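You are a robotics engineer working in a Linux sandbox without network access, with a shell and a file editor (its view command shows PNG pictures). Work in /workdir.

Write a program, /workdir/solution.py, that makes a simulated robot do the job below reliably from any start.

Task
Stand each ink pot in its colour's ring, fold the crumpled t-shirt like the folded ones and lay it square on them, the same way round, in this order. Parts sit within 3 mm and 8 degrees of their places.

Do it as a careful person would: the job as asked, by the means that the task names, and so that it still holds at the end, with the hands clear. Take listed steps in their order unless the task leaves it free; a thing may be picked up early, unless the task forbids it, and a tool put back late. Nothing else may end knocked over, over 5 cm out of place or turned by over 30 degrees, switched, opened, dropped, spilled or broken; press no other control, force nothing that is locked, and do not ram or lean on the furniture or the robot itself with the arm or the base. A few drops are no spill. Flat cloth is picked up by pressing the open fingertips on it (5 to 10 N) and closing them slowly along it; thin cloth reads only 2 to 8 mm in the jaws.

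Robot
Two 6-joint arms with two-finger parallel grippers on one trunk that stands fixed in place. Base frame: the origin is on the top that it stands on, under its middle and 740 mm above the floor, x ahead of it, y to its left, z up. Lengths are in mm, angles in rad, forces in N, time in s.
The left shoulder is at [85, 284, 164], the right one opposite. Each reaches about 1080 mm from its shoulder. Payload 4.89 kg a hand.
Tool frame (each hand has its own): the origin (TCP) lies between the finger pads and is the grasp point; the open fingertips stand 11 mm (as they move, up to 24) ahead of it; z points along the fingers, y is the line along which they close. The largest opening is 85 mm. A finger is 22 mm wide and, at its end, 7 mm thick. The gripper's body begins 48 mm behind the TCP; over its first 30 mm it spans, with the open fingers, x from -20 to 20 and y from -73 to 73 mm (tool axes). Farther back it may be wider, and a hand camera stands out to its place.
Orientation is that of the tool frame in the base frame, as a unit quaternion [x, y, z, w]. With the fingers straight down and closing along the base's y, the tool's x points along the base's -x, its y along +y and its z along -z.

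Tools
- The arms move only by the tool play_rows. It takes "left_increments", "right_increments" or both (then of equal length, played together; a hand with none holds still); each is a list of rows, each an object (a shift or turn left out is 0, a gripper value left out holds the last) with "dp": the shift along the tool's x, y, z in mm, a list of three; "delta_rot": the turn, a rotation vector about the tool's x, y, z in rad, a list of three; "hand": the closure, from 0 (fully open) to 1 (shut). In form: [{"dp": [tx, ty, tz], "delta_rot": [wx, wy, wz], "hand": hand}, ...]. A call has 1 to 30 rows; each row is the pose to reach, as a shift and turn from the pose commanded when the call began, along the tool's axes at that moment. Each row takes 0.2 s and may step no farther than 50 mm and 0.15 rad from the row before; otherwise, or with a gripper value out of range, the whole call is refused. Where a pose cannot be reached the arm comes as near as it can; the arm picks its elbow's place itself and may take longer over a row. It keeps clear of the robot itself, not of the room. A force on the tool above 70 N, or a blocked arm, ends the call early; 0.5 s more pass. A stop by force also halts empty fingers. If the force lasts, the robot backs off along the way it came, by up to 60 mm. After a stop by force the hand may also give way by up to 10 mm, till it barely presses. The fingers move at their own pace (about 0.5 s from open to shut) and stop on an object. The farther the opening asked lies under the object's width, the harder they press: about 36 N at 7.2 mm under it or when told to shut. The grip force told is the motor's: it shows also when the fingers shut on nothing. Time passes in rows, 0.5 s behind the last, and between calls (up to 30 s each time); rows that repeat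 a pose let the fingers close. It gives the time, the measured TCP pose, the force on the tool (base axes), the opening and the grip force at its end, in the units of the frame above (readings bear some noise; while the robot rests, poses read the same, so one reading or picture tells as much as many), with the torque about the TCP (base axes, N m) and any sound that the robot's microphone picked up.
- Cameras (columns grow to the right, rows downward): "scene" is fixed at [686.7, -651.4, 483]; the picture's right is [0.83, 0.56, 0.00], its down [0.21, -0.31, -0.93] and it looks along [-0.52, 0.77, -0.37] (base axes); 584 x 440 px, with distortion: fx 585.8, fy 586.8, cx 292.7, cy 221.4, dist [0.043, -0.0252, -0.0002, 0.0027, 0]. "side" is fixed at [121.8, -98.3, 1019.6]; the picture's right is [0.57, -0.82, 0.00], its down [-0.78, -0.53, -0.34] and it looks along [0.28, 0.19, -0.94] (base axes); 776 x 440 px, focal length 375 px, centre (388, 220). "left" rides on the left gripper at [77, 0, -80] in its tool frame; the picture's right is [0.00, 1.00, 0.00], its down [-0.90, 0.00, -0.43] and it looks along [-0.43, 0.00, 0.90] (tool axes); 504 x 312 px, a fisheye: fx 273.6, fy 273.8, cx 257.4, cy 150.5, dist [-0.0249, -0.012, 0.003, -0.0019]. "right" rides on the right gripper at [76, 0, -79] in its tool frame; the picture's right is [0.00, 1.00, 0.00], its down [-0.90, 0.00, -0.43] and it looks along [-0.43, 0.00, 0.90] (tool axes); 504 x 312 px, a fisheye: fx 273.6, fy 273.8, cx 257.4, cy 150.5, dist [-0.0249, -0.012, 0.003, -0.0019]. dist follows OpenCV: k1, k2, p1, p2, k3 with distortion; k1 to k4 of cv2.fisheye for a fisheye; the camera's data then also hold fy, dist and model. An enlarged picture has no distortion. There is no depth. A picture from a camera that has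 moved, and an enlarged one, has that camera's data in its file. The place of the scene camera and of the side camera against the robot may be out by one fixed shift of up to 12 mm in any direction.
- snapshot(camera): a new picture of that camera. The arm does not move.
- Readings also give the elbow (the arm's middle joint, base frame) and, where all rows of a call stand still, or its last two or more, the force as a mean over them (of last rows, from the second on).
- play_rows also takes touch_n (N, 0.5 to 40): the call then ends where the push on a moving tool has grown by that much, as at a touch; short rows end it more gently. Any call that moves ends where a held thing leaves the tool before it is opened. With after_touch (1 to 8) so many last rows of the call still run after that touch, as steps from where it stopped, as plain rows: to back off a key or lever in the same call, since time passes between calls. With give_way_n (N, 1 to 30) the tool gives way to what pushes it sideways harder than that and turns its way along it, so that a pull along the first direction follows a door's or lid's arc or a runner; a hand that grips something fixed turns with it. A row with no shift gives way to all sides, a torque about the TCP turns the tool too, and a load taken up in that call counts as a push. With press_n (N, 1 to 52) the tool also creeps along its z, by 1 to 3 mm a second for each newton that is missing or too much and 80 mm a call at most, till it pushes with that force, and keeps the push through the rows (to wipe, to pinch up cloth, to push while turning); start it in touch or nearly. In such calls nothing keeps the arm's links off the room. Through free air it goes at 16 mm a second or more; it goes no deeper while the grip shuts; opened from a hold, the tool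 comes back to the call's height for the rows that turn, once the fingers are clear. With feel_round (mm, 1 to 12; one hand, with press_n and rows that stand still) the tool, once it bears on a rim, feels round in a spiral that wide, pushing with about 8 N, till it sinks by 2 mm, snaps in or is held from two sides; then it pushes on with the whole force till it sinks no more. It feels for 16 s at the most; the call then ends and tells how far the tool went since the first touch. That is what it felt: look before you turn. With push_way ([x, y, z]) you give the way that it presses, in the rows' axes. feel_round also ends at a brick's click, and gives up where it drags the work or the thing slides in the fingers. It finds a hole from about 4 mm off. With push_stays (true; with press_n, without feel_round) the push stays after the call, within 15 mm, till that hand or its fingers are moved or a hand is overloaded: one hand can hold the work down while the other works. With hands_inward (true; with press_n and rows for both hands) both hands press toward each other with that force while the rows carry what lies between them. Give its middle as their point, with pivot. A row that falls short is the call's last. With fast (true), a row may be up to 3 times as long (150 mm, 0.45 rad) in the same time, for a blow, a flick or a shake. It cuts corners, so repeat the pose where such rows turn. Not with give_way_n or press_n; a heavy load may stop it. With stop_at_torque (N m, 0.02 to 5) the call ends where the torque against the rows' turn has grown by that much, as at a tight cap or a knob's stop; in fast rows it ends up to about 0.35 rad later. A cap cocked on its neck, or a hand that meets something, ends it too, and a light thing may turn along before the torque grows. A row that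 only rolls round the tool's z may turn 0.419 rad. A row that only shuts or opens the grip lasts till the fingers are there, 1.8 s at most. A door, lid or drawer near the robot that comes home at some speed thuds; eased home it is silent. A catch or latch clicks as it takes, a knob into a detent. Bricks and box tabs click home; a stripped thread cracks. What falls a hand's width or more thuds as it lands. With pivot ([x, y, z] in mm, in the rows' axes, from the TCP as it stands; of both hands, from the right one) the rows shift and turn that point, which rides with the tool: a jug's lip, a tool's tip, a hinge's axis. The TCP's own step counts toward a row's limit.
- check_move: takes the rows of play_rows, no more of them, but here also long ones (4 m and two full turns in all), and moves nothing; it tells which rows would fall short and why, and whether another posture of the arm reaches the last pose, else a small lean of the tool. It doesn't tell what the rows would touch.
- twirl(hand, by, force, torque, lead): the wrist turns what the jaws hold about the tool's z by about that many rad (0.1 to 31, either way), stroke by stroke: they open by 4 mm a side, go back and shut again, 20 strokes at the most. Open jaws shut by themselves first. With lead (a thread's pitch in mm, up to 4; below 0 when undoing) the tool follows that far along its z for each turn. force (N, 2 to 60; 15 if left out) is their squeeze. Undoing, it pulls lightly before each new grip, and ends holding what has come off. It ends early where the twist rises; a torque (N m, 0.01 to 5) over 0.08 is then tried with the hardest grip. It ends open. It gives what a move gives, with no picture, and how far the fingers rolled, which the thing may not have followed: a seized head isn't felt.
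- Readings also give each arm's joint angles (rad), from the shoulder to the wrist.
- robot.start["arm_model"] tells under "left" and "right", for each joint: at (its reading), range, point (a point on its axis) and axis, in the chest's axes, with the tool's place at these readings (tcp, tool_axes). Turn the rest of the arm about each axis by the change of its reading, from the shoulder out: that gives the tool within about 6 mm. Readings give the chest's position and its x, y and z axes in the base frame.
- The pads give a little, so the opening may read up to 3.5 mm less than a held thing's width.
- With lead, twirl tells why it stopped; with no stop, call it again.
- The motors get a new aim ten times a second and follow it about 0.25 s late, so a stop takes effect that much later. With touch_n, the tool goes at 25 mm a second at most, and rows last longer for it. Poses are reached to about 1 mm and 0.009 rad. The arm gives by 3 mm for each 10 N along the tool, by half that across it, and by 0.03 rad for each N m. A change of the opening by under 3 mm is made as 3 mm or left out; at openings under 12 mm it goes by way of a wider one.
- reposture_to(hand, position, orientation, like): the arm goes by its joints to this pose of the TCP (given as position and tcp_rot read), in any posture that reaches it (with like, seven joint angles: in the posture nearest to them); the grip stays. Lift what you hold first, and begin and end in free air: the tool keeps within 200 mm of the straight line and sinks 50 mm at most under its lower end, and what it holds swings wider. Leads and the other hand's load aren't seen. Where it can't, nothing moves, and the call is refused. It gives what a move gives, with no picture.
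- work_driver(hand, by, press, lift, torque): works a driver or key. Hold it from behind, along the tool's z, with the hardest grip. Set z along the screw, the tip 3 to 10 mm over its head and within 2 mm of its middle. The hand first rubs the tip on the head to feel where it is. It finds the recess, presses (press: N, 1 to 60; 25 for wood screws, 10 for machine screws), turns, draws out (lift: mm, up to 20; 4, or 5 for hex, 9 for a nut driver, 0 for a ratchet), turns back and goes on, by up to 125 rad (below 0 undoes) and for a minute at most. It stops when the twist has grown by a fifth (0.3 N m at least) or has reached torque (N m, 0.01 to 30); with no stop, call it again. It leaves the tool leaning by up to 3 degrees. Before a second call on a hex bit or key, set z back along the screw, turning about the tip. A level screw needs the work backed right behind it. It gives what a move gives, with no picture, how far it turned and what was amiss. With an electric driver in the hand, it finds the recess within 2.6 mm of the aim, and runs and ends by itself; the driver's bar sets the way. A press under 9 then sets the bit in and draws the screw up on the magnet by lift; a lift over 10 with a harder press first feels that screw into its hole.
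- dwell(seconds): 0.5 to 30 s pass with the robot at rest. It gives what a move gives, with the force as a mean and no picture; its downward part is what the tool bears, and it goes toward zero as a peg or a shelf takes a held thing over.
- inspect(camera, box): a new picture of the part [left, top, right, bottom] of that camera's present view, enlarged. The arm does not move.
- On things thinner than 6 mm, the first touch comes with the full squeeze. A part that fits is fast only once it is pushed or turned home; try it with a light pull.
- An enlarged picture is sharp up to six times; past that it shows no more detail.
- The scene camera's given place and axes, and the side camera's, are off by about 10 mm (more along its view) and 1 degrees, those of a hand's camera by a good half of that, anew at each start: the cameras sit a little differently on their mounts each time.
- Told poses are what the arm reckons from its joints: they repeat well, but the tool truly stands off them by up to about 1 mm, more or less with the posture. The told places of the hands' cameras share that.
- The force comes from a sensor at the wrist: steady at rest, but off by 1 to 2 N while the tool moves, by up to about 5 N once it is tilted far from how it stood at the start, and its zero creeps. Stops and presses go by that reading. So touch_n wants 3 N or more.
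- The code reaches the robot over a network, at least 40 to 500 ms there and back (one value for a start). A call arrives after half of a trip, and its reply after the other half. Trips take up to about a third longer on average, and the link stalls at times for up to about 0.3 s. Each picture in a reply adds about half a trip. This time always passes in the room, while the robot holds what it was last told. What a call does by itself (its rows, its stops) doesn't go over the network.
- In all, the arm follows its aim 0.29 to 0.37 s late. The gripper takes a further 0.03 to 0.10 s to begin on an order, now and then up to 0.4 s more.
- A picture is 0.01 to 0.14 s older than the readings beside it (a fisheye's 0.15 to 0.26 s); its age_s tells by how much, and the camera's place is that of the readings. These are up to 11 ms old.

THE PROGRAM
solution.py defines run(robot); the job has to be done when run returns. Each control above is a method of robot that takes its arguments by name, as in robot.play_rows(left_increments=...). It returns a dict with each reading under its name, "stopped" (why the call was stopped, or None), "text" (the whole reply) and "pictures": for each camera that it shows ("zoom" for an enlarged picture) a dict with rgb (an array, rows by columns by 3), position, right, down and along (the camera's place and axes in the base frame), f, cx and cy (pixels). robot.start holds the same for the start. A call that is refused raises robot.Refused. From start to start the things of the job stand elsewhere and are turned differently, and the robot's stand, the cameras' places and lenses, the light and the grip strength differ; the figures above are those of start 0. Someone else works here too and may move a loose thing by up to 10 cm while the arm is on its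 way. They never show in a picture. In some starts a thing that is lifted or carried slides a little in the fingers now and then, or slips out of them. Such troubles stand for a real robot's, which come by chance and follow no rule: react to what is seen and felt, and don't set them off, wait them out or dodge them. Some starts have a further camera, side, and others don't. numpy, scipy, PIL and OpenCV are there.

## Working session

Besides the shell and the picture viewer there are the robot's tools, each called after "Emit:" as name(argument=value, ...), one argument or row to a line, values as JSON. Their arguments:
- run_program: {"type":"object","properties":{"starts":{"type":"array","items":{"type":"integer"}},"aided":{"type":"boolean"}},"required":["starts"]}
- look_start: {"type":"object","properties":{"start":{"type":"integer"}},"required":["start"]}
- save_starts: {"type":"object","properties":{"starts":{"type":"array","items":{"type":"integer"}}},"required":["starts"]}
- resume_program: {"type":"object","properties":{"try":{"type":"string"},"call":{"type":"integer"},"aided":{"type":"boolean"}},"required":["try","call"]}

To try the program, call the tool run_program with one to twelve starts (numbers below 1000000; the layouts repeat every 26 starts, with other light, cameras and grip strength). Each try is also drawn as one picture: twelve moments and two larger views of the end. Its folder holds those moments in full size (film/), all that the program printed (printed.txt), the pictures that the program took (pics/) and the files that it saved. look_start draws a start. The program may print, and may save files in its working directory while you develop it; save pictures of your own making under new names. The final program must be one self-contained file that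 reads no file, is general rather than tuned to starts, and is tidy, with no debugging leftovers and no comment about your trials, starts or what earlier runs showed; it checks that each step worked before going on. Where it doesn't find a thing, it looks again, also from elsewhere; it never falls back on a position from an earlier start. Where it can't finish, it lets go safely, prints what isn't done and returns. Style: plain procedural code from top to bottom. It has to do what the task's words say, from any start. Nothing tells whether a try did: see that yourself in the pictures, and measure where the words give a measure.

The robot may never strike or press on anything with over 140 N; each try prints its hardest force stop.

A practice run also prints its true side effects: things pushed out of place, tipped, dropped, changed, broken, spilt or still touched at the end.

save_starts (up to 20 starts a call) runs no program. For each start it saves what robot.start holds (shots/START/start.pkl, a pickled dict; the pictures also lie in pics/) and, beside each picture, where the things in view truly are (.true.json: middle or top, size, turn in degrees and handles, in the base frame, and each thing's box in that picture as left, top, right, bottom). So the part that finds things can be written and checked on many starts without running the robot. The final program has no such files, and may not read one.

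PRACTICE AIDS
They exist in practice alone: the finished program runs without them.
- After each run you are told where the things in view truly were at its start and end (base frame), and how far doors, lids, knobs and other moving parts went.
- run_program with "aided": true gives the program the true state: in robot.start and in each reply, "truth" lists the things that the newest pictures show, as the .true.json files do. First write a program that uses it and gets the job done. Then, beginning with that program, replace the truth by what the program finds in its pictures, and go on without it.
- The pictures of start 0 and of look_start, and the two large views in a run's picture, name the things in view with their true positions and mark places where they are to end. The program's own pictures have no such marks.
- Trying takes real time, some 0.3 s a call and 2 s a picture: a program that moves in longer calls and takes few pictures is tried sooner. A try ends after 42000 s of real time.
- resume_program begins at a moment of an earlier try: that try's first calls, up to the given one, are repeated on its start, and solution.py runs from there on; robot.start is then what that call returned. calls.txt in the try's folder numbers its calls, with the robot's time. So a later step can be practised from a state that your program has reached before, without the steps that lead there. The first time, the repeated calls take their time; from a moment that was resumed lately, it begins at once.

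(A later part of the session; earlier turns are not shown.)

View /workdir/view/a.png

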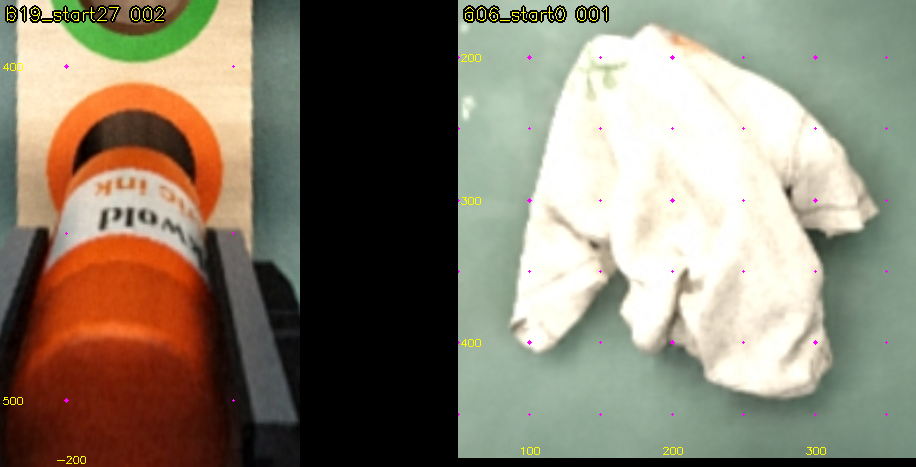

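```bash
cd /workdir; ls; ls src dev runs; wc -l src/* dev/*.py
```

```text
__pycache__
dev
pics
queue
runs
shots
solution.py
src
start0
view
dev:
b1.py
base0.py
brief.sh
build.sh
cam0.py
devlib.py
e1.py
e2.py
e3.py
fake.py
kin.py
kin0.py
m.py
mont.py
o.py
opt1.py
plan0.py
show.sh
strip.py
t1.py
t2.py
t_mask.py
tops.py
x1.py
x2.py
x3.py
x4.py
x5.py

runs:
003_start0
004_start0
005_start12
005_start2
005_start3
005_start9
006_start0
006_start10
006_start13
006_start17
006_start18
006_start19
006_start20
006_start26
006_start4
006_start6
006_start7
006_start8
007_start1
008_start1
009_start1
010_start1
011_start1
012_start1
013_start1
014_start1
015_start1
016_start1
017_start1
018_start1
019_start105
019_start27
019_start53
019_start79
020_start1
021_start1
022_start1
023_start1
024_start1
025_start1
026_start1
027_start0
027_start1
028_start0
028_start2
028_start9

src:
00_head.py
10_motion.py
20_arm.py
25_plan.py
30_see.py
    5 src/00_head.py
  118 src/10_motion.py
   83 src/20_arm.py
  145 src/25_plan.py
  137 src/30_see.py
   56 dev/b1.py
   77 dev/base0.py
   57 dev/cam0.py
  162 dev/devlib.py
   18 dev/e1.py
   12 dev/e2.py
    9 dev/e3.py
   44 dev/fake.py
   22 dev/kin.py
   19 dev/kin0.py
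   10 dev/m.py
   12 dev/mont.py
   17 dev/o.py
   32 dev/opt1.py
   56 dev/plan0.py
   55 dev/strip.py
   12 dev/t1.py
   19 dev/t2.py
   12 dev/t_mask.py
   18 dev/tops.py
   18 dev/x1.py
   55 dev/x2.py
   16 dev/x3.py
   87 dev/x4.py
   33 dev/x5.py
 1416 total
```

```bash
cd /workdir; cat src/00_head.py src/10_motion.py src/20_arm.py src/25_plan.py
```

```text
import cv2
import numpy as np
from scipy import ndimage, optimize
from scipy.spatial.transform import Rotation

# ---------------------------------------------------------------- poses and motion

HANDS = ('left', 'right')
UP = np.array([0., 0., 1.])
OPENING = 85.                        # mm between the pads when fully open
TIP = 24.                            # shut fingertips stand this far ahead of the TCP
STATE = {'turn': np.eye(3), 'shift': np.zeros(3), 'mount': {hand: np.zeros(6) for hand in HANDS}}   # base frame -> working frame, and the last readings


class GiveUp(Exception):
    """The job cannot go on."""


def unit(v):
    v = np.asarray(v, float)
    return v / max(np.linalg.norm(v), 1e-9)


def heading(v):
    return np.degrees(np.arctan2(v[1], v[0]))


def direction(degrees):
    return np.array([np.cos(np.radians(degrees)), np.sin(np.radians(degrees))])


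def wrap(degrees):
    return (degrees + 180) % 360 - 180


def at(xy, z):
    return np.array([xy[0], xy[1], z], float)


def spin(axis, degrees):
    return Rotation.from_rotvec(np.radians(degrees) * unit(axis)).as_matrix()


def down(yaw, pitch=0., roll=0.):
    """Fingers down, the camera on the side opposite to `yaw`; pitch swings the fingers toward `yaw`, roll to its left."""
    return spin(UP, yaw) @ spin([0, 1, 0], -pitch) @ spin([1, 0, 0], roll) @ np.diag([-1., 1., -1.])


def angle_between(R1, R2):
    return float(np.arccos(np.clip((np.trace(R1.T @ R2) - 1) / 2, -1, 1)))


def from_base(p):
    return STATE['turn'] @ np.asarray(p, float) + STATE['shift']


def pose(hand):
    reading = STATE['reading']
    return from_base(reading[hand + '_position']), STATE['turn'] @ Rotation.from_quat(reading[hand + '_tcp_rot']).as_matrix()


def width(hand):
    return STATE['reading'][hand + '_width']


def force(hand):
    return STATE['turn'] @ np.array(STATE['reading'][hand + '_force'], float)


def between(a, b, t):
    turn = Rotation.from_matrix(a[1].T @ b[1]).as_rotvec()
    return a[0] + t * (b[0] - a[0]), a[1] @ Rotation.from_rotvec(t * turn).as_matrix()


def play(paths, **options):
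    """Play rows. paths: hand -> list of (position, rotation, opening or None). Returns why it stopped, or None."""
    for first in range(0, len(next(iter(paths.values()))), 30):
        arguments = {}
        for hand, path in paths.items():
            p0, R0 = pose(hand)
            rows = []
            for p, R, opening in path[first:first + 30]:
                row = {'dp': (R0.T @ (p - p0)).tolist(), 'delta_rot': Rotation.from_matrix(R0.T @ R).as_rotvec().tolist()}
                if opening is not None:
                    row['hand'] = float(np.clip(1 - opening / OPENING, 0, 1))
                rows.append(row)
            arguments[hand + '_increments'] = rows
        STATE['reading'] = STATE['robot'].play_rows(**arguments, **options)
        log_call(paths, options)  # DEV
        if STATE['reading']['stopped']:
            return STATE['reading']['stopped']
    return None


def way(p, R, opening=None, step=48., rows=1):
    """A waypoint, reached at `step` mm a row at most and in `rows` rows at least."""
    return {'p': np.array(p, float), 'R': R, 'opening': opening, 'step': step, 'rows': rows}


def rows_of(routes, turn_step=0.145):
    """Turn waypoints (hand -> equally long lists) into rows that keep the hands in time with each other."""
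    now = {hand: pose(hand) for hand in routes}
    opening = {hand: width(hand) for hand in routes}
    paths = {hand: [] for hand in routes}
    for k in range(len(next(iter(routes.values())))):
        goal = {hand: route[k] for hand, route in routes.items()}
        count = int(np.ceil(max(max(np.linalg.norm(w['p'] - now[hand][0]) / w['step'], w['rows'],
                                    angle_between(now[hand][1], w['R']) / turn_step) for hand, w in goal.items())))
        for hand, w in goal.items():
            for i in range(1, count + 1):
                gap = None if w['opening'] is None else opening[hand] + (w['opening'] - opening[hand]) * i / count
                if gap is not None and abs(w['opening'] - opening[hand]) < 8 * count:
                    gap = w['opening']
                paths[hand].append(between(now[hand], (w['p'], w['R']), i / count) + (gap,))
            now[hand] = w['p'], w['R']
            if w['opening'] is not None:
                opening[hand] = w['opening']
    return paths


def move(routes, **options):
    return play(rows_of(routes, 0.42 if options.get('fast') else 0.145), **options)


# ---------------------------------------------------------------- the arms' shape, and room for it

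ARM_BASE = {'left': (60., 420., 164.), 'right': (60., -420., 164.)}     # where the first two axes meet
UPPER_ARM, FOREARM, WRIST_SIDE, WRIST, TOOL = 425., 392., 133.5, 100., 242.
HAND_BALLS = np.array([[0, 0, -195, 46], [0, 0, -150, 40], [0, 0, -110, 36], [0, 25, -65, 29], [0, -25, -65, 29],
                       [83, 0, -92, 20], [-55, 0, -115, 20], [0, 0, -15, 20]], float)      # x, y, z, radius in tool axes
TRUNK_BALLS = np.array([[0, 0, 25, 55], [0, 0, 75, 48], [25, 0, 118, 40], [-80, 0, 118, 40]]
                       + [[-15 - 0.17 * (z - 130), 0, z, 32] for z in range(150, 900, 50)], float)
ARM_RADII = np.r_[76, 68, 72, 72, 62, 62, [52] * 4, [46] * 4, [50] * 3, 52, HAND_BALLS[:, 3]]


def arm_balls(hand, p, R):
    """Balls (x, y, z, radius) that cover the arm with its tool at each of these poses, and the room left in its joints (mm)."""
    p, R = np.reshape(p, (-1, 3)), np.reshape(R, (-1, 3, 3))
    base = from_base(ARM_BASE[hand]) + 0 * p
    side = -1. if hand == 'left' else 1.
    wrist = p - TOOL * R[:, :, 2]
    x, y, _ = (wrist - base).T
    radius = np.hypot(x, y)
    swing = np.arctan2(y, x) - side * np.arcsin(WRIST_SIDE / np.maximum(radius, WRIST_SIDE + 1))
    out = np.c_[np.cos(swing), np.sin(swing), 0 * swing]
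    across = side * np.cross(UP, out)
    link = side * np.cross(R[:, :, 2], across)
    bend = np.linalg.norm(link, axis=1)
    link /= np.maximum(bend, 1e-6)[:, None]
    forearm_end = wrist - WRIST_SIDE * across - WRIST * link
    h, v = ((forearm_end - base) * out).sum(1), (forearm_end - base)[:, 2]
    span = np.hypot(h, v)
    lift = np.arctan2(v, h) + np.arccos(np.clip((UPPER_ARM ** 2 + span ** 2 - FOREARM ** 2) / (2 * UPPER_ARM * span), -1, 1))
    upper = UPPER_ARM * (np.cos(lift)[:, None] * out + np.sin(lift)[:, None] * UP)
    roll = np.arctan2((R[:, :, 1] * link).sum(1), -(R[:, :, 0] * link).sum(1))
    room = np.min([3 * (UPPER_ARM + FOREARM - 2 - span), span - 150, radius - WRIST_SIDE - 40,
                   300 * (2.95 - abs(roll)), 300 * (bend - 0.3)], axis=0)
    elbow, shoulder = base + upper, base + 138 * across
    centres = [base - 100 * UP, base, shoulder, elbow + 140 * across, elbow + 65 * across, elbow]
    centres += [shoulder + t * upper for t in (0.2, 0.4, 0.6, 0.8)]
    centres += [elbow + t * (forearm_end - elbow) for t in (0.2, 0.4, 0.6, 0.8)]
    centres += [forearm_end + t * across for t in (-10, 65, WRIST_SIDE)] + [wrist]
    centres += [p + R @ ball[:3] for ball in HAND_BALLS]
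    return np.dstack([np.stack(centres, 1), np.tile(ARM_RADII, (len(p), 1))]), room


def gap_between(a, b):
    """Least gap between two sets of balls, over any leading axes."""
    square = (a[..., :3] ** 2).sum(-1)[..., :, None] + (b[..., :3] ** 2).sum(-1)[..., None, :] - 2 * a[..., :3] @ np.swapaxes(b[..., :3], -1, -2)
    return (np.sqrt(np.maximum(square, 0)) - a[..., :, None, 3] - b[..., None, :, 3]).min((-1, -2))


def clearances(hand, p, R, other=None):
    """Least room (mm) that the arm has at each pose: in its joints, to the walls, the table, the trunk, itself and `other` balls."""
    balls, room = arm_balls(hand, p, R)
    moving = balls[:, 2:]
    rooms = [room, (moving[:, :-1, 2] - moving[:, :-1, 3]).min(1) + 20, gap_between(balls[:, 15:], balls[:, [0, 1, 2, 6, 7, 8, 9]]),
             gap_between(moving, np.c_[TRUNK_BALLS[:, :3] @ STATE['turn'].T + STATE['shift'], TRUNK_BALLS[:, 3]])]
    rooms += [(moving[..., :2] @ normal - offset - moving[..., 3]).min(1) for normal, offset in STATE.get('walls', [])]
    if other is not None:
        rooms.append(gap_between(moving, other))
    return np.min(rooms, axis=0)


def clearance(hand, p, R, other=None):
    return float(clearances(hand, p, R, other).min())


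def balls_now(hand):
    return arm_balls(hand, *pose(hand))[0][0]


def other_hand(hand):
    return 'right' if hand == 'left' else 'left'


def outward(hand, p):
    """Heading from the arm's foot to p."""
    return heading(np.asarray(p)[:2] - from_base(ARM_BASE[hand])[:2])


def leaning(hand, p, yaw, need=25., most=55):
    """The most upright orientation with this yaw that gives the arm room at p; it leans toward or away from the arm's foot."""
    axis = at(direction(outward(hand, p) - 90), 0)
    options = np.array([spin(axis, lean) @ down(yaw) for lean in sorted(range(-most, most + 1, 5), key=abs)])
    return options[np.argmax(np.minimum(clearances(hand, np.tile(p, (len(options), 1)), options), need))]

# ---------------------------------------------------------------- finding poses and paths that leave room

ROOM = 22.                           # mm of clearance that counts as ample


def tilt_to(z):
    """The shortest turn from fingers-down to fingers along z."""
    return spin(np.cross(-UP, z), np.degrees(np.arccos(np.clip(-z[2], -1, 1))))


def swing_of(hand, wrist):
    """Heading of the arm's plane, and the wrist's bearing and distance from the arm's foot."""
    d = (wrist - from_base(ARM_BASE[hand]))[:2]
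    radius = max(np.linalg.norm(d), WRIST_SIDE + 1)
    return heading(d) + (1 if hand == 'left' else -1) * np.degrees(np.arcsin(WRIST_SIDE / radius)), heading(d), radius


def arc(hand, a, b):
    """Closely spaced poses from a to b that go round the arm's foot and never wind the wrist through its stop."""
    ends = []
    for p, R in (a, b):
        wrist = p - TOOL * R[:, 2]
        swing, bearing, radius = swing_of(hand, wrist)
        ahead = heading(STATE['turn'][:, 0])
        ends.append(np.r_[wrap(bearing - ahead) + ahead, radius, p[2], wrap(heading(-(tilt_to(R[:, 2]).T @ R)[:, 0]) - swing), R[:, 2]])
    poses = []
    for t in np.linspace(0, 1, 41)[1:-1]:
        bearing, radius, z, twist, *along = ends[0] + t * (ends[1] - ends[0])
        wrist, along = at(from_base(ARM_BASE[hand])[:2] + radius * direction(bearing), 0), unit(along)
        poses.append((at(wrist + TOOL * along, z), tilt_to(along) @ down(swing_of(hand, wrist)[0] + twist)))
    return poses + [b]


def spaced(poses, count=None):
    """Rows along a chain of poses, as few as the row limits allow or `count` of them."""
    cost = [max(np.linalg.norm(b[0] - a[0]) / 47, angle_between(a[1], b[1]) / 0.142, 1e-6) for a, b in zip(poses, poses[1:])]
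    marks = np.r_[0, np.cumsum(cost)]
    rows = []
    for mark in np.linspace(0, marks[-1], (count or int(np.ceil(marks[-1]))) + 1)[1:]:
        k = min(np.searchsorted(marks, mark, 'right'), len(cost)) - 1
        rows.append(between(poses[k], poses[k + 1], (mark - marks[k]) / cost[k]))
    return rows


def chain_to(hand, start, goal, floor):
    """Poses from start to goal: straight up to `floor`, across, and straight down."""
    up, over = [(at(p, max(p[2], floor)), R) for p, R in (start, goal)]
    return [start, up] + arc(hand, up, over) + [goal]


def room_along(paths):
    """Least clearance while the hands play these rows together."""
    rows = {hand: paths.get(hand) or [pose(hand)] for hand in HANDS}
    p, R = [{hand: np.array([row[k] for row in rows[hand]]) for hand in HANDS} for k in (0, 1)]
    return min(clearance(hand, p[hand], R[hand], arm_balls(other_hand(hand), p[other_hand(hand)], R[other_hand(hand)])[0]) for hand in paths)


def rest_pose(hand):
    """Out of the way, on the arm's own side."""
    ahead = heading(STATE['turn'][:, 0]) + (5 if hand == 'left' else -15)
    return at(from_base(ARM_BASE[hand])[:2] + 480 * direction(ahead), 260), down(ahead)


def travel(goals, floor=110., openings=None):
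    """Bring the hands to their goals (hand -> position, rotation) through free air, together or one after the other."""
    now = {hand: pose(hand) for hand in HANDS}

    def stages():
        for height in (floor, floor + 120):
            yield [(goals, height)]
            for first in HANDS if len(goals) == 2 else ():
                yield [({first: goals[first]}, height), ({other_hand(first): goals[other_hand(first)]}, height)]
        for first in HANDS:
            second = other_hand(first)
            yield [({hand: goal}, floor) for hand, goal in ((first, rest_pose(first)), (second, goals.get(second)), (first, goals.get(first))) if goal]

    best = None
    for plan in stages():
        where, paths = dict(now), {hand: [] for hand in HANDS}
        for targets, height in plan:
            chains = {hand: chain_to(hand, where[hand], goal, height) for hand, goal in targets.items()}
            count = max(len(spaced(chain)) for chain in chains.values())
            for hand in HANDS:
                paths[hand] += spaced(chains[hand], count) if hand in chains else [where[hand]] * count
            where.update(targets)
        paths = {hand: paths[hand] for hand in HANDS if any(hand in targets for targets, _ in plan)}
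        if all(hand in paths for hand in goals):
            room = room_along(paths)
            if best is None or room > best[0] + 3:
                best = room, paths
            if room >= min(10, room_along({hand: path[:1] + path[-1:] for hand, path in paths.items()}) - 3):
                break
    log('   travel room', best[0])  # DEV
    gaps = openings or {}
    return play({hand: [(p, R, gaps.get(hand) if k >= min(2, len(path) - 1) else None) for k, (p, R) in enumerate(path)] for hand, path in best[1].items()})


def tip_pose(tip, R):
    """The pose at which the lowest edge of the shut fingertips is as high as `tip`, and their middle is over it."""
    return np.asarray(tip, float) - TIP * R[..., 2] + UP * 11 * abs(R[..., 2, :1]), R


PINCH_TILTS = np.array([(pitch, 0) for pitch in (0, 8, -8, 16, -16, 24, -24, 32, -32, 42, -42)])
CARRY_TILTS = np.array([(pitch, roll) for pitch in (0, 12, -12, 25, -25, 42, -42) for roll in (0, 20, -20, 40, -40)])


def plan_grips(tracks, closing, pinched=1):
    """Which hand takes which track (fingertip positions, the first `pinched` on the cloth), and how it leans along it.
    `closing` is the heading along which each hand's fingers close. Returns a cost and hand -> poses."""
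    options = {}
    for k, track in enumerate(tracks):
        for hand in HANDS:
            for yaw in (closing[k] + 90, closing[k] - 90):
                frames = []
                for n, tip in enumerate(track):
                    tilts = PINCH_TILTS if n < pinched else CARRY_TILTS
                    p, R = tip_pose(tip, spin(UP, yaw) @ (PINCH_TURNS if n < pinched else CARRY_TURNS))
                    cost = np.hypot(*tilts.T) * (0.5 if n < pinched else 0.15) + 3 * np.maximum(ROOM - clearances(hand, p, R), 0)
                    keep = np.argsort(cost)[:12]
                    frames.append((cost[keep], p[keep], R[keep], arm_balls(hand, p[keep], R[keep])[0]))
                    if cost.min() > 150:
                        break
                else:
                    turn = abs(wrap(yaw - outward(hand, track[0]))) / 30
                    options.setdefault((k, hand), []).append((turn, frames))
    best = 1e9, None
    for hands in (HANDS, HANDS[::-1]):
        for turn0, first in options.get((0, hands[0]), []):
            for turn1, second in options.get((1, hands[1]), []):
                costs, poses = [], ([], [])
                for a, b in zip(first, second):
                    total = a[0][:, None] + b[0][None] + 3 * np.maximum(ROOM - gap_between(a[3][:, None], b[3][None]), 0)
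                    i, j = np.unravel_index(total.argmin(), total.shape)
                    costs.append(total[i, j])
                    poses[0].append((a[1][i], a[2][i]))
                    poses[1].append((b[1][j], b[2][j]))
                cost = max(costs) + 0.2 * np.mean(costs) + turn0 + turn1
                if cost < best[0]:
                    best = cost, dict(zip(hands, poses))
    return best


PINCH_TURNS = np.array([down(0, *tilt) for tilt in PINCH_TILTS])
CARRY_TURNS = np.array([down(0, *tilt) for tilt in CARRY_TILTS])
```

```bash
cd /workdir; cat src/30_see.py; cat dev/devlib.py; cat dev/build.sh
```

```text
# ---------------------------------------------------------------- pictures

def project(picture, points):
    """Pixels (column, row) at which these points show."""
    d = np.asarray(points, float) - picture['position']
    x, y, z = d @ picture['right'], d @ picture['down'], d @ picture['along']
    if picture.get('model') == 'fisheye':
        k, r = picture['dist'], np.hypot(x, y) + 1e-9
        t = np.minimum(np.arctan2(r, z), 1.35)
        scale = t * (1 + k[0] * t ** 2 + k[1] * t ** 4 + k[2] * t ** 6 + k[3] * t ** 8) / r
    else:
        scale = 1 / np.maximum(z, 1.)
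    return np.stack([picture['cx'] + picture['f'] * x * scale, picture['cy'] + picture.get('fy', picture['f']) * y * scale], -1)


def rays(picture, pixels):
    pixels = np.asarray(pixels, float)
    x = (pixels[..., 0] - picture['cx']) / picture['f']
    y = (pixels[..., 1] - picture['cy']) / picture.get('fy', picture['f'])
    z = np.ones_like(x)
    if picture.get('model') == 'fisheye':
        k, r = picture['dist'], np.hypot(x, y) + 1e-9
        t = r
        for _ in range(8):
            t = r / (1 + k[0] * t ** 2 + k[1] * t ** 4 + k[2] * t ** 6 + k[3] * t ** 8)
        x, y, z = x * np.sin(t) / r, y * np.sin(t) / r, np.cos(t)
    d = x[..., None] * picture['right'] + y[..., None] * picture['down'] + z[..., None] * picture['along']
    return d / np.linalg.norm(d, axis=-1, keepdims=True)


def on_plane(picture, pixels, z):
    d = rays(picture, pixels)
    return picture['position'] + d * (z - picture['position'][2]) / np.minimum(d[..., 2:], -1e-3)


def mounted(picture, mount):
    """The picture with its camera where it truly sits: `mount` is its shift (mm) and turn (degrees) in the tool's axes."""
    R, told = picture['tool'][1], picture['told']
    turn = R @ Rotation.from_rotvec(np.radians(mount[3:])).as_matrix() @ R.T
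    return dict(picture, position=told[0] + R @ mount[:3], right=turn @ told[1], down=turn @ told[2], along=turn @ told[3])


def take(hand, box=None):
    """A picture of that hand's camera (enlarged, with a box), with a mask of what its fingers leave clear."""
    if box is None:
        picture = STATE['robot'].snapshot(camera=hand)['pictures'][hand]
    else:
        picture = STATE['robot'].inspect(camera=hand, box=[int(side) for side in box])['pictures']['zoom']
    told = [from_base(picture['position'])] + [STATE['turn'] @ np.array(picture[axis], float) for axis in ('right', 'down', 'along')]
    picture = mounted(dict(picture, told=told, tool=pose(hand), hand=hand), STATE['mount'][hand])
    picture['clear'] = finger_mask(picture, width(hand))
    note_picture(picture)  # DEV
    return picture


def finger_mask(picture, opening):
    p, R = picture['tool']
    half, tip = opening / 2, TIP - 13 * (opening / OPENING) ** 2
    clear = np.ones(picture['rgb'].shape[:2], np.uint8)
    for side in (1, -1):
        corners = [(x, side * y, z) for x in (-14, 14) for y, z in ((half - 3, tip + 3), (half + 13, tip + 3), (half + 26, -28), (half - 3, -28))]
        links = [(x, side * y, z) for x in (-22, 22) for y, z in ((half + 30, tip - 38), (half - 5, tip - 42), (0, -55), (0, -85), (80, -85))]
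        for part in (corners, links):
            pixels = np.clip(project(picture, p + np.array(part) @ R.T), -5000, 5000)
            cv2.fillConvexPoly(clear, cv2.convexHull(pixels.astype(np.int32)), 0)
    return clear


def frame(origin, angle):
    """A flat frame: u runs along the heading `angle`, v to its left."""
    return np.r_[np.asarray(origin, float)[:2], angle]


def place(F, u, v, z=0.):
    u, v, z = np.broadcast_arrays(u, v, z)
    c, s = direction(F[2])
    return np.stack([F[0] + c * u - s * v, F[1] + s * u + c * v, z], -1).astype(float)


def local(F, points):
    c, s = direction(F[2])
    return (np.asarray(points, float)[..., :2] - F[:2]) @ np.array([[c, -s], [s, c]])


def plan_view(picture, F, us, vs, z):
    """The picture laid onto the level z (rows along u, columns along v), and where it holds anything."""
    pixels = project(picture, place(F, us[:, None], vs[None], z)).astype(np.float32)
    rgb = cv2.remap(picture['rgb'], pixels[..., 0], pixels[..., 1], cv2.INTER_LINEAR).astype(np.float32)
    clear = picture.get('clear', np.ones(picture['rgb'].shape[:2], np.uint8))
    return rgb, cv2.remap(clear, pixels[..., 0], pixels[..., 1], cv2.INTER_NEAREST) > 0


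def tints(rgb, blur=1.):
    """Log ratios of red and of blue to green, and the log brightness."""
    logs = np.log(cv2.GaussianBlur(np.asarray(rgb, np.float32), (0, 0), blur) + 6)
    return np.dstack([logs[..., 0] - logs[..., 1], logs[..., 2] - logs[..., 1]]), logs.mean(2)


def commonest(tint):
    counts, a, b = np.histogram2d(tint[:, 0], tint[:, 1], 100, [[-1, 1], [-1, 1]])
    i, j = np.unravel_index(ndimage.gaussian_filter(counts, 1.5).argmax(), counts.shape)
    return np.array([a[i], b[j]]) + 0.01


def disc(radius):
    return cv2.getStructuringElement(cv2.MORPH_ELLIPSE, (2 * int(radius) + 1,) * 2)


def opened(mask, radius):
    return cv2.morphologyEx(mask.astype(np.uint8), cv2.MORPH_OPEN, disc(radius)) > 0


def closed(mask, radius):
    return cv2.morphologyEx(mask.astype(np.uint8), cv2.MORPH_CLOSE, disc(radius)) > 0


def cloth_mask(rgb, seen, step):
    """Pale cloth on the green top; doubtful pixels go to the side that no sharp edge parts them from. step: mm a pixel."""
    tint, light = tints(rgb, max(1.5 / step, 0.6))
    green = seen & (tint[..., 0] < -0.12) & (light > 3)
    if not green.any():
        return green
    table, floor = commonest(tint[green]), np.median(light[green])
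    pale = seen & (np.linalg.norm(tint - table, axis=2) > 0.14) & (np.abs(tint - [0.04, -0.07]).max(2) < 0.16) & (light > floor - 0.1)
    if not pale.any():
        return pale
    cloth = np.median(tint[pale], 0)
    along = (tint - table) @ (cloth - table) / np.sum((cloth - table) ** 2)
    apart = np.linalg.norm(tint - cloth, axis=2)
    marks = np.zeros(seen.shape, np.int32)
    marks[opened((along < 0.4) & (np.linalg.norm(tint - table, axis=2) < apart), 4 / step) | opened(apart > 0.25, 11 / step)
          | opened(light < floor - 0.7, 5 / step) | ~seen] = 1
    marks[opened(seen & (along > 0.85) & (apart < 0.12) & (light > floor - 0.25), 4 / step)] = 2
    flooded = cv2.watershed((255 * np.sqrt(cv2.GaussianBlur(rgb, (0, 0), max(1 / step, 0.5)) / 255)).astype(np.uint8), marks)
    mask = (flooded == 2) | ((flooded < 0) & (along > 0.6) & seen)
    return opened(ndimage.binary_fill_holes(closed(mask, 3 / step)), 4 / step)
import os, time, pickle, json
START = int(os.getcwd().split('start')[-1].split('_')[0]) if 'start' in os.getcwd() else 0
T0 = time.time()
def log(*a):
    with open('log.txt', 'a') as f: print(*[np.round(x, 1).tolist() if isinstance(x, (np.ndarray, np.floating, float)) else x for x in a], file=f)
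def log_call(paths, options):
    r = STATE['reading']; STATE['ncall'] = STATE.get('ncall', 0) + 1
    log(f"  #{STATE['ncall']} t={r['time_s']} real={time.time()-T0:.0f} rows={len(next(iter(paths.values())))}", options or '',
        *[f"{h[0]}:{np.round(pose(h)[0]).astype(int).tolist()} err={np.linalg.norm(pose(h)[0]-paths[h][-1][0]):.1f} F={np.round(force(h),1).tolist()} w={width(h)} g={r[h+'_finger_force']}" for h in paths], (r['stopped'] or '')[:90], r.get('sound') or '')
    if max(np.linalg.norm(pose(h)[0]-paths[h][-1][0]) for h in paths) > 12 and not options.get('press_n') and not options.get('touch_n'): log('  TEXT', r['text'][:400].replace('\n', ' | '))
def note_truth(r):
    STATE['ncall'] = STATE.get('ncall', 0) + 1
    for t in r.get('truth') or []: STATE.setdefault('truth', {})[t['name']] = t
def true_shirt(tag=None):
    t = STATE.get('truth', {}).get('crumpled cream t-shirt')
    if t is None: return None
    d = {k: np.array([from_base(q) for q in np.atleast_2d(t[k])]).squeeze() for k in ('centre', 'own_corners', 'neck')}
    if tag: log(tag, 'TRUTH open', str(t['lies_open']), 'top', t['top_z'], {k: np.round(v).astype(int).tolist() for k, v in d.items()}, {k: v for k, v in t.items() if k not in ('name', 'centre', 'own_corners', 'neck', 'corners', 'top_z', 'lies_open', 'box')})
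    return d
RACK_AT = {0:(377,-175,0),1:(285,-36,45),2:(532,211,45),3:(327,-325,0),5:(327,-225,0),9:(214,-107,45),11:(532,211,45),12:(567,246,45),14:(567,246,45),15:(532,211,45),16:(567,246,45),21:(532,211,45),22:(277,-175,0),23:(377,-275,0),24:(327,-225,0),25:(327,-225,0)}
def true_frame(s=None):
    x, y, a = RACK_AT.get((START if s is None else s) % 26, RACK_AT[0])
    STATE['turn'] = spin(UP, a); STATE['shift'] = np.array([377., -175, 0]) - STATE['turn'] @ [x, y, 0]
    STATE['walls'] = [(np.array([1., 0]), -240.), (np.array([0., -1]), -825.)]
def dev_snap(c, tag=None):
    r = STATE['robot'].snapshot(camera=c); note_truth(r)
    p = in_frame(r['pictures'][c])
    if tag: keep(tag, p)
    return p
def dev_zoom(c, box, tag=None):
    r = STATE['robot'].inspect(camera=c, box=[int(v) for v in box]); note_truth(r)
    p = in_frame(r['pictures']['zoom'])
    if tag: keep(tag, p)
    return p
def keep(tag, p):
    os.makedirs('my', exist_ok=True)
    STATE['nkeep'] = STATE.get('nkeep', 0) + 1
    n = f"my/{STATE['nkeep']:03d}_{tag}"
    cv2.imwrite(n + '.png', p['rgb'][:, :, ::-1])
    json.dump({k: (v.tolist() if isinstance(v, np.ndarray) else v) for k, v in p.items() if k in ('position','right','down','along','f','fy','cx','cy','dist','model','hand','tool_p','tool_R')}, open(n + '.json', 'w'))
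def in_frame(p):
    p = dict(p); p['position'] = from_base(p['position'])
    for k in ('right', 'down', 'along'): p[k] = STATE['turn'] @ np.array(p[k], float)
    return p
def dev_cam_pose(eye, yaw, tilt=0.):
    R = down(yaw, tilt - 25.5)
    return np.array(eye, float) - R @ [77., 0, -80], R
def true_pots(robot):
    COL = ('black', 'teal', 'green', 'orange', 'red'); T = STATE['truth']; last = None
    for attempt in range(9):
        rack = from_base(T['ink pot rack']['centre']) if 'ink pot rack' in T else np.array([377., -175, 0])
        rings = {c: rack[:2] + [(k - 2) * 54.3, 0] for k, c in enumerate(COL)}
        P = {c: from_base(T[c + ' ink pot']['centre'])[:2] for c in COL}
        todo = [c for c in COL if np.linalg.norm(P[c] - rings[c]) > 12]
        if not todo: break
        c = max(todo, key=lambda c: min([np.linalg.norm(P[c] - P[o]) for o in todo if o != c] + [200])); p = P[c]; ring = rings[c]
        others = [P[o] for o in todo if o != c] + [rack[:2] + [x, 10] for x in range(-130, 131, 20)] + list(true_shirt()['own_corners'][:, :2])
        best = None
        for h in ('right', 'left'):
            for yaw in range(-180, 180, 15):
                room = min(np.linalg.norm(o - (p + s * 38 * direction(yaw + 90))) for o in others for s in (-1, 1))
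                for yaw2 in (0, 180):
                    c2 = min(clearance(h, at(q, z), down(y)) for q, y in ((p, yaw), (ring, yaw2), ((p + ring) / 2, yaw + wrap(yaw2 - yaw) / 2)) for z in (42, 125))
                    score = min(room - 35, 15) * 3 + min(c2, 30) * 3 - abs(wrap(yaw - yaw2)) / 10 - abs(wrap(yaw - outward(h, p))) / 10 + 20 * (h == last)
                    if best is None or score > best[0]: best = score, h, yaw, yaw2, room, c2
        _, h, yaw, yaw2, room, c2 = best; log('pot', c, h, yaw, yaw2, room, c2)
        if last not in (None, h):
            a = heading(STATE['turn'][:, 0]); move({last: [way(at(from_base(ARM_BASE[last])[:2] + 520 * direction(a), 300), down(a))]})
        last = h; R, R2 = down(yaw), down(yaw2)
        move({h: [way(at(p, 125), R, 55)]})
        dev_snap(h, 'pot'); p = from_base(T[c + ' ink pot']['centre'])[:2]
        move({h: [way(at(p, 100), R), way(at(p, 80), R, rows=2), way(at(p, 42), R, step=12)]})
        move({h: [way(at(p, 42), R, 0)]})
        move({h: [way(at(p, 125), R), way(at(ring, 125), R2), way(at(ring, 78), R2)]})
        dev_snap(h, 'held')
        q = from_base(T[c + ' ink pot']['centre']); off = (q - pose(h)[0])[:2]; log('held off', q - pose(h)[0])
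        if np.linalg.norm(off) < 15:
            move({h: [way(at(ring - off, 72), R2), way(at(ring - off, 40), R2, step=8)]}, touch_n=6)
        q = pose(h)[0]
        move({h: [way(q, R2, 50), way(at(q, 125), R2)]})
        dev_snap(h, 'put')
def begin(robot):
    STATE['robot'] = robot; STATE['reading'] = robot.start; note_truth(robot.start); STATE['ncall'] = 0; true_frame()
def pinch_pose(h, xy, yaw, base=0.):
    best = (-1e9,)
    for y in (yaw, yaw + 180):
        for pitch in range(-50, 51, 5):
            R = down(y, pitch); z = base + TIP * np.cos(np.radians(pitch)) + 11 * abs(np.sin(np.radians(pitch)))
            p = at(np.array(xy) - TIP * R[:2, 2], z)
            room = min(clearance(h, p, R), clearance(h, p + 80 * UP, R))
            score = min(room, 20) * 5 - abs(pitch) - abs(wrap(y - outward(h, p))) / 10
            if score > best[0]: best = score, p, R, room, pitch
    log('pinch', h, best[1], 'room', best[3], 'pitch', best[4])
    return best[1], best[2]
def dev_pinch(G, op, deep=0.):
    move({h: [way(p + 70 * UP, R, op)] for h, (p, R) in G.items()})
    move({h: [way(p + 10 * UP, R, step=35), way(p - (1 + deep) * UP, R, step=6), way(p + (0.5 - deep) * UP, R, 0, rows=3), way(p + (0.5 - deep) * UP, R, 0)] for h, (p, R) in G.items()})
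def top_look(h, c, z=520, tag='top', extra=None, yaw=0):
    p, R = dev_cam_pose([c[0] + 30, c[1], z], yaw)
    routes = {h: [way(pose(h)[0] + 70 * UP, pose(h)[1]), way(p, R, 85)]}
    if extra: routes[other_hand(h)] = [way(pose(other_hand(h))[0] + 70 * UP, pose(other_hand(h))[1]), extra]
    move(routes); dev_zoom(h, [110, 0, 400, 260], tag); true_shirt(tag)
def variant():
    """pop the first file of /workdir/queue"""
    for f in ([] if 'V' in os.environ else sorted(os.listdir('/workdir/queue'))):
        try: os.rename('/workdir/queue/' + f, 'variant_' + f)
        except OSError: continue
        log('VARIANT', f, time.strftime('%H:%M:%S')); return f
    return os.environ.get('V', 'A')
def pinch1(h, p, R, op, touch=4, above=60, pre=()):
    move({h: list(pre) + [way(p + above * UP, R, op), way(p + 14 * UP, R, step=40)]})
    return play({h: [(p + z * UP, R, None) for z in (9, 4, -1, -6)] + [(p - 5.5 * UP, R, 18), (p - 5 * UP, R, 0)]}, touch_n=touch, after_touch=2)
def pinch2(G, op, deep=0.):
    move({h: [way(p + 60 * UP, R, op), way(p + 10 * UP, R, step=40), way(p - (1 + deep) * UP, R, step=6), way(p + (0.5 - deep) * UP, R, 0, rows=1)] for h, (p, R) in G.items()})
def tip_way(tip, R, op=None, **kw):
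    return way(np.array(tip, float) - TIP * R[:, 2], R, op, **kw)
def pinch_press(h, p, R, op, press=7, above=60, pre=()):
    move({h: list(pre) + [way(p + above * UP, R, op), way(p + 6 * UP, R, step=30)]})
    q = pose(h)[0]
    return play({h: [(q, R, g) for g in (None, None, None, None, 0)]}, press_n=press)
def peek(h, tag='mid'):
    dev_zoom(h, [120, 20, 400, 230], tag); true_shirt(tag)
def aim_pose(eye, target, roll=0.):
    d = unit(np.array(target, float) - eye); yaw = heading(d); tilt = np.degrees(np.arccos(-d[2]))
    return dev_cam_pose(eye, yaw, tilt)
def go(*ws, **kw): return move({h: [w[h] for w in ws] for h in HANDS}, **kw)
def let_go(hs=HANDS, op=40): move({h: [way(*pose(h), op)] for h in hs})
def look_top(c, tag='top', z=520):
    p, R = dev_cam_pose([c[0] + 30, c[1], z], 20)
    travel({'left': (p, R), 'right': (np.array([500., -230, 220]), down(60))}, openings={'left': 85})
    dev_zoom('left', [110, 0, 400, 260], tag); return true_shirt(tag)
def grip_pair(tracks, closing, op=32, deep=0., inward=None):
    tracks = np.array(tracks, float); tracks[..., 2] = np.maximum(tracks[..., 2], 0)
    cost, G = plan_grips(tracks, closing)
    log('plan', cost, {h: [np.round(np.r_[p, R[:2, 2] * 57]).astype(int).tolist() for p, R in G[h][:1] + G[h][-1:]] for h in G})
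    travel({h: (G[h][0][0] + 50 * UP, G[h][0][1]) for h in G}, 90, {h: op for h in G})
    todo = list(G)
    for attempt in range(3):
        S = {h: G[h][0] for h in todo}
        move({h: [way(p + 10 * UP, R, op + 6 * attempt, step=40), way(p - (deep + attempt) * UP, R, step=6), way(p + (1.5 - deep - attempt) * UP, R, 0)] for h, (p, R) in S.items()})
        todo = [h for h in G if width(h) < 1]
        if not todo: return G
        move({h: [way(pose(h)[0] + 25 * UP, pose(h)[1], op + 6)] for h in todo})
    for h in G: dev_zoom(h, [120, 20, 400, 230], 'miss')
    raise GiveUp('missed')
def carry(G, first=1, last=None, step=30, **kw):
    return move({h: [way(p, R, step=step) for p, R in G[h][first:last]] for h in G}, **kw)
def shirt_frame(t):
    hem = t['own_corners'][:2, :2].mean(0); neck = t['neck'][:2]; U = unit(neck - hem); V = np.array([-U[1], U[0]])
    F = lambda u, v, z=0.: at(neck + u * U + v * V, z); inv = lambda p: np.array([(p[:2] - neck) @ U, (p[:2] - neck) @ V])
    q = np.array([inv(p) for p in t['own_corners']]); log('uv', q)
    hems = sorted(q[:2], key=lambda a: -a[1]); tips = sorted(q[2:], key=lambda a: -a[1])
    return F, heading(U), dict(zip((1, -1), hems)), dict(zip((1, -1), tips))

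def note_picture(p):
    STATE['ncall'] = STATE.get('ncall', 0) + 1
    os.makedirs('my', exist_ok=True); STATE['nkeep'] = STATE.get('nkeep', 0) + 1
    n = f"my/{STATE['nkeep']:03d}_{STATE.get('tag', 'pic')}"
    cv2.imwrite(n + '.png', p['rgb'][:, :, ::-1])
    d = {k: v for k, v in p.items() if k in ('position','right','down','along','f','fy','cx','cy','dist','model','hand','tool','told')}; d['opening'] = width(p['hand'])
    json.dump(d, open(n + '.json', 'w'), default=lambda a: a.tolist())
    log('  pic', n, 'call', STATE['ncall'])
#!/bin/bash
# build.sh extra files...
cd /workdir; cat src/[0-9]*.py dev/devlib.py "$@" > solution.py; python3 -m py_compile solution.py && echo built; date
```

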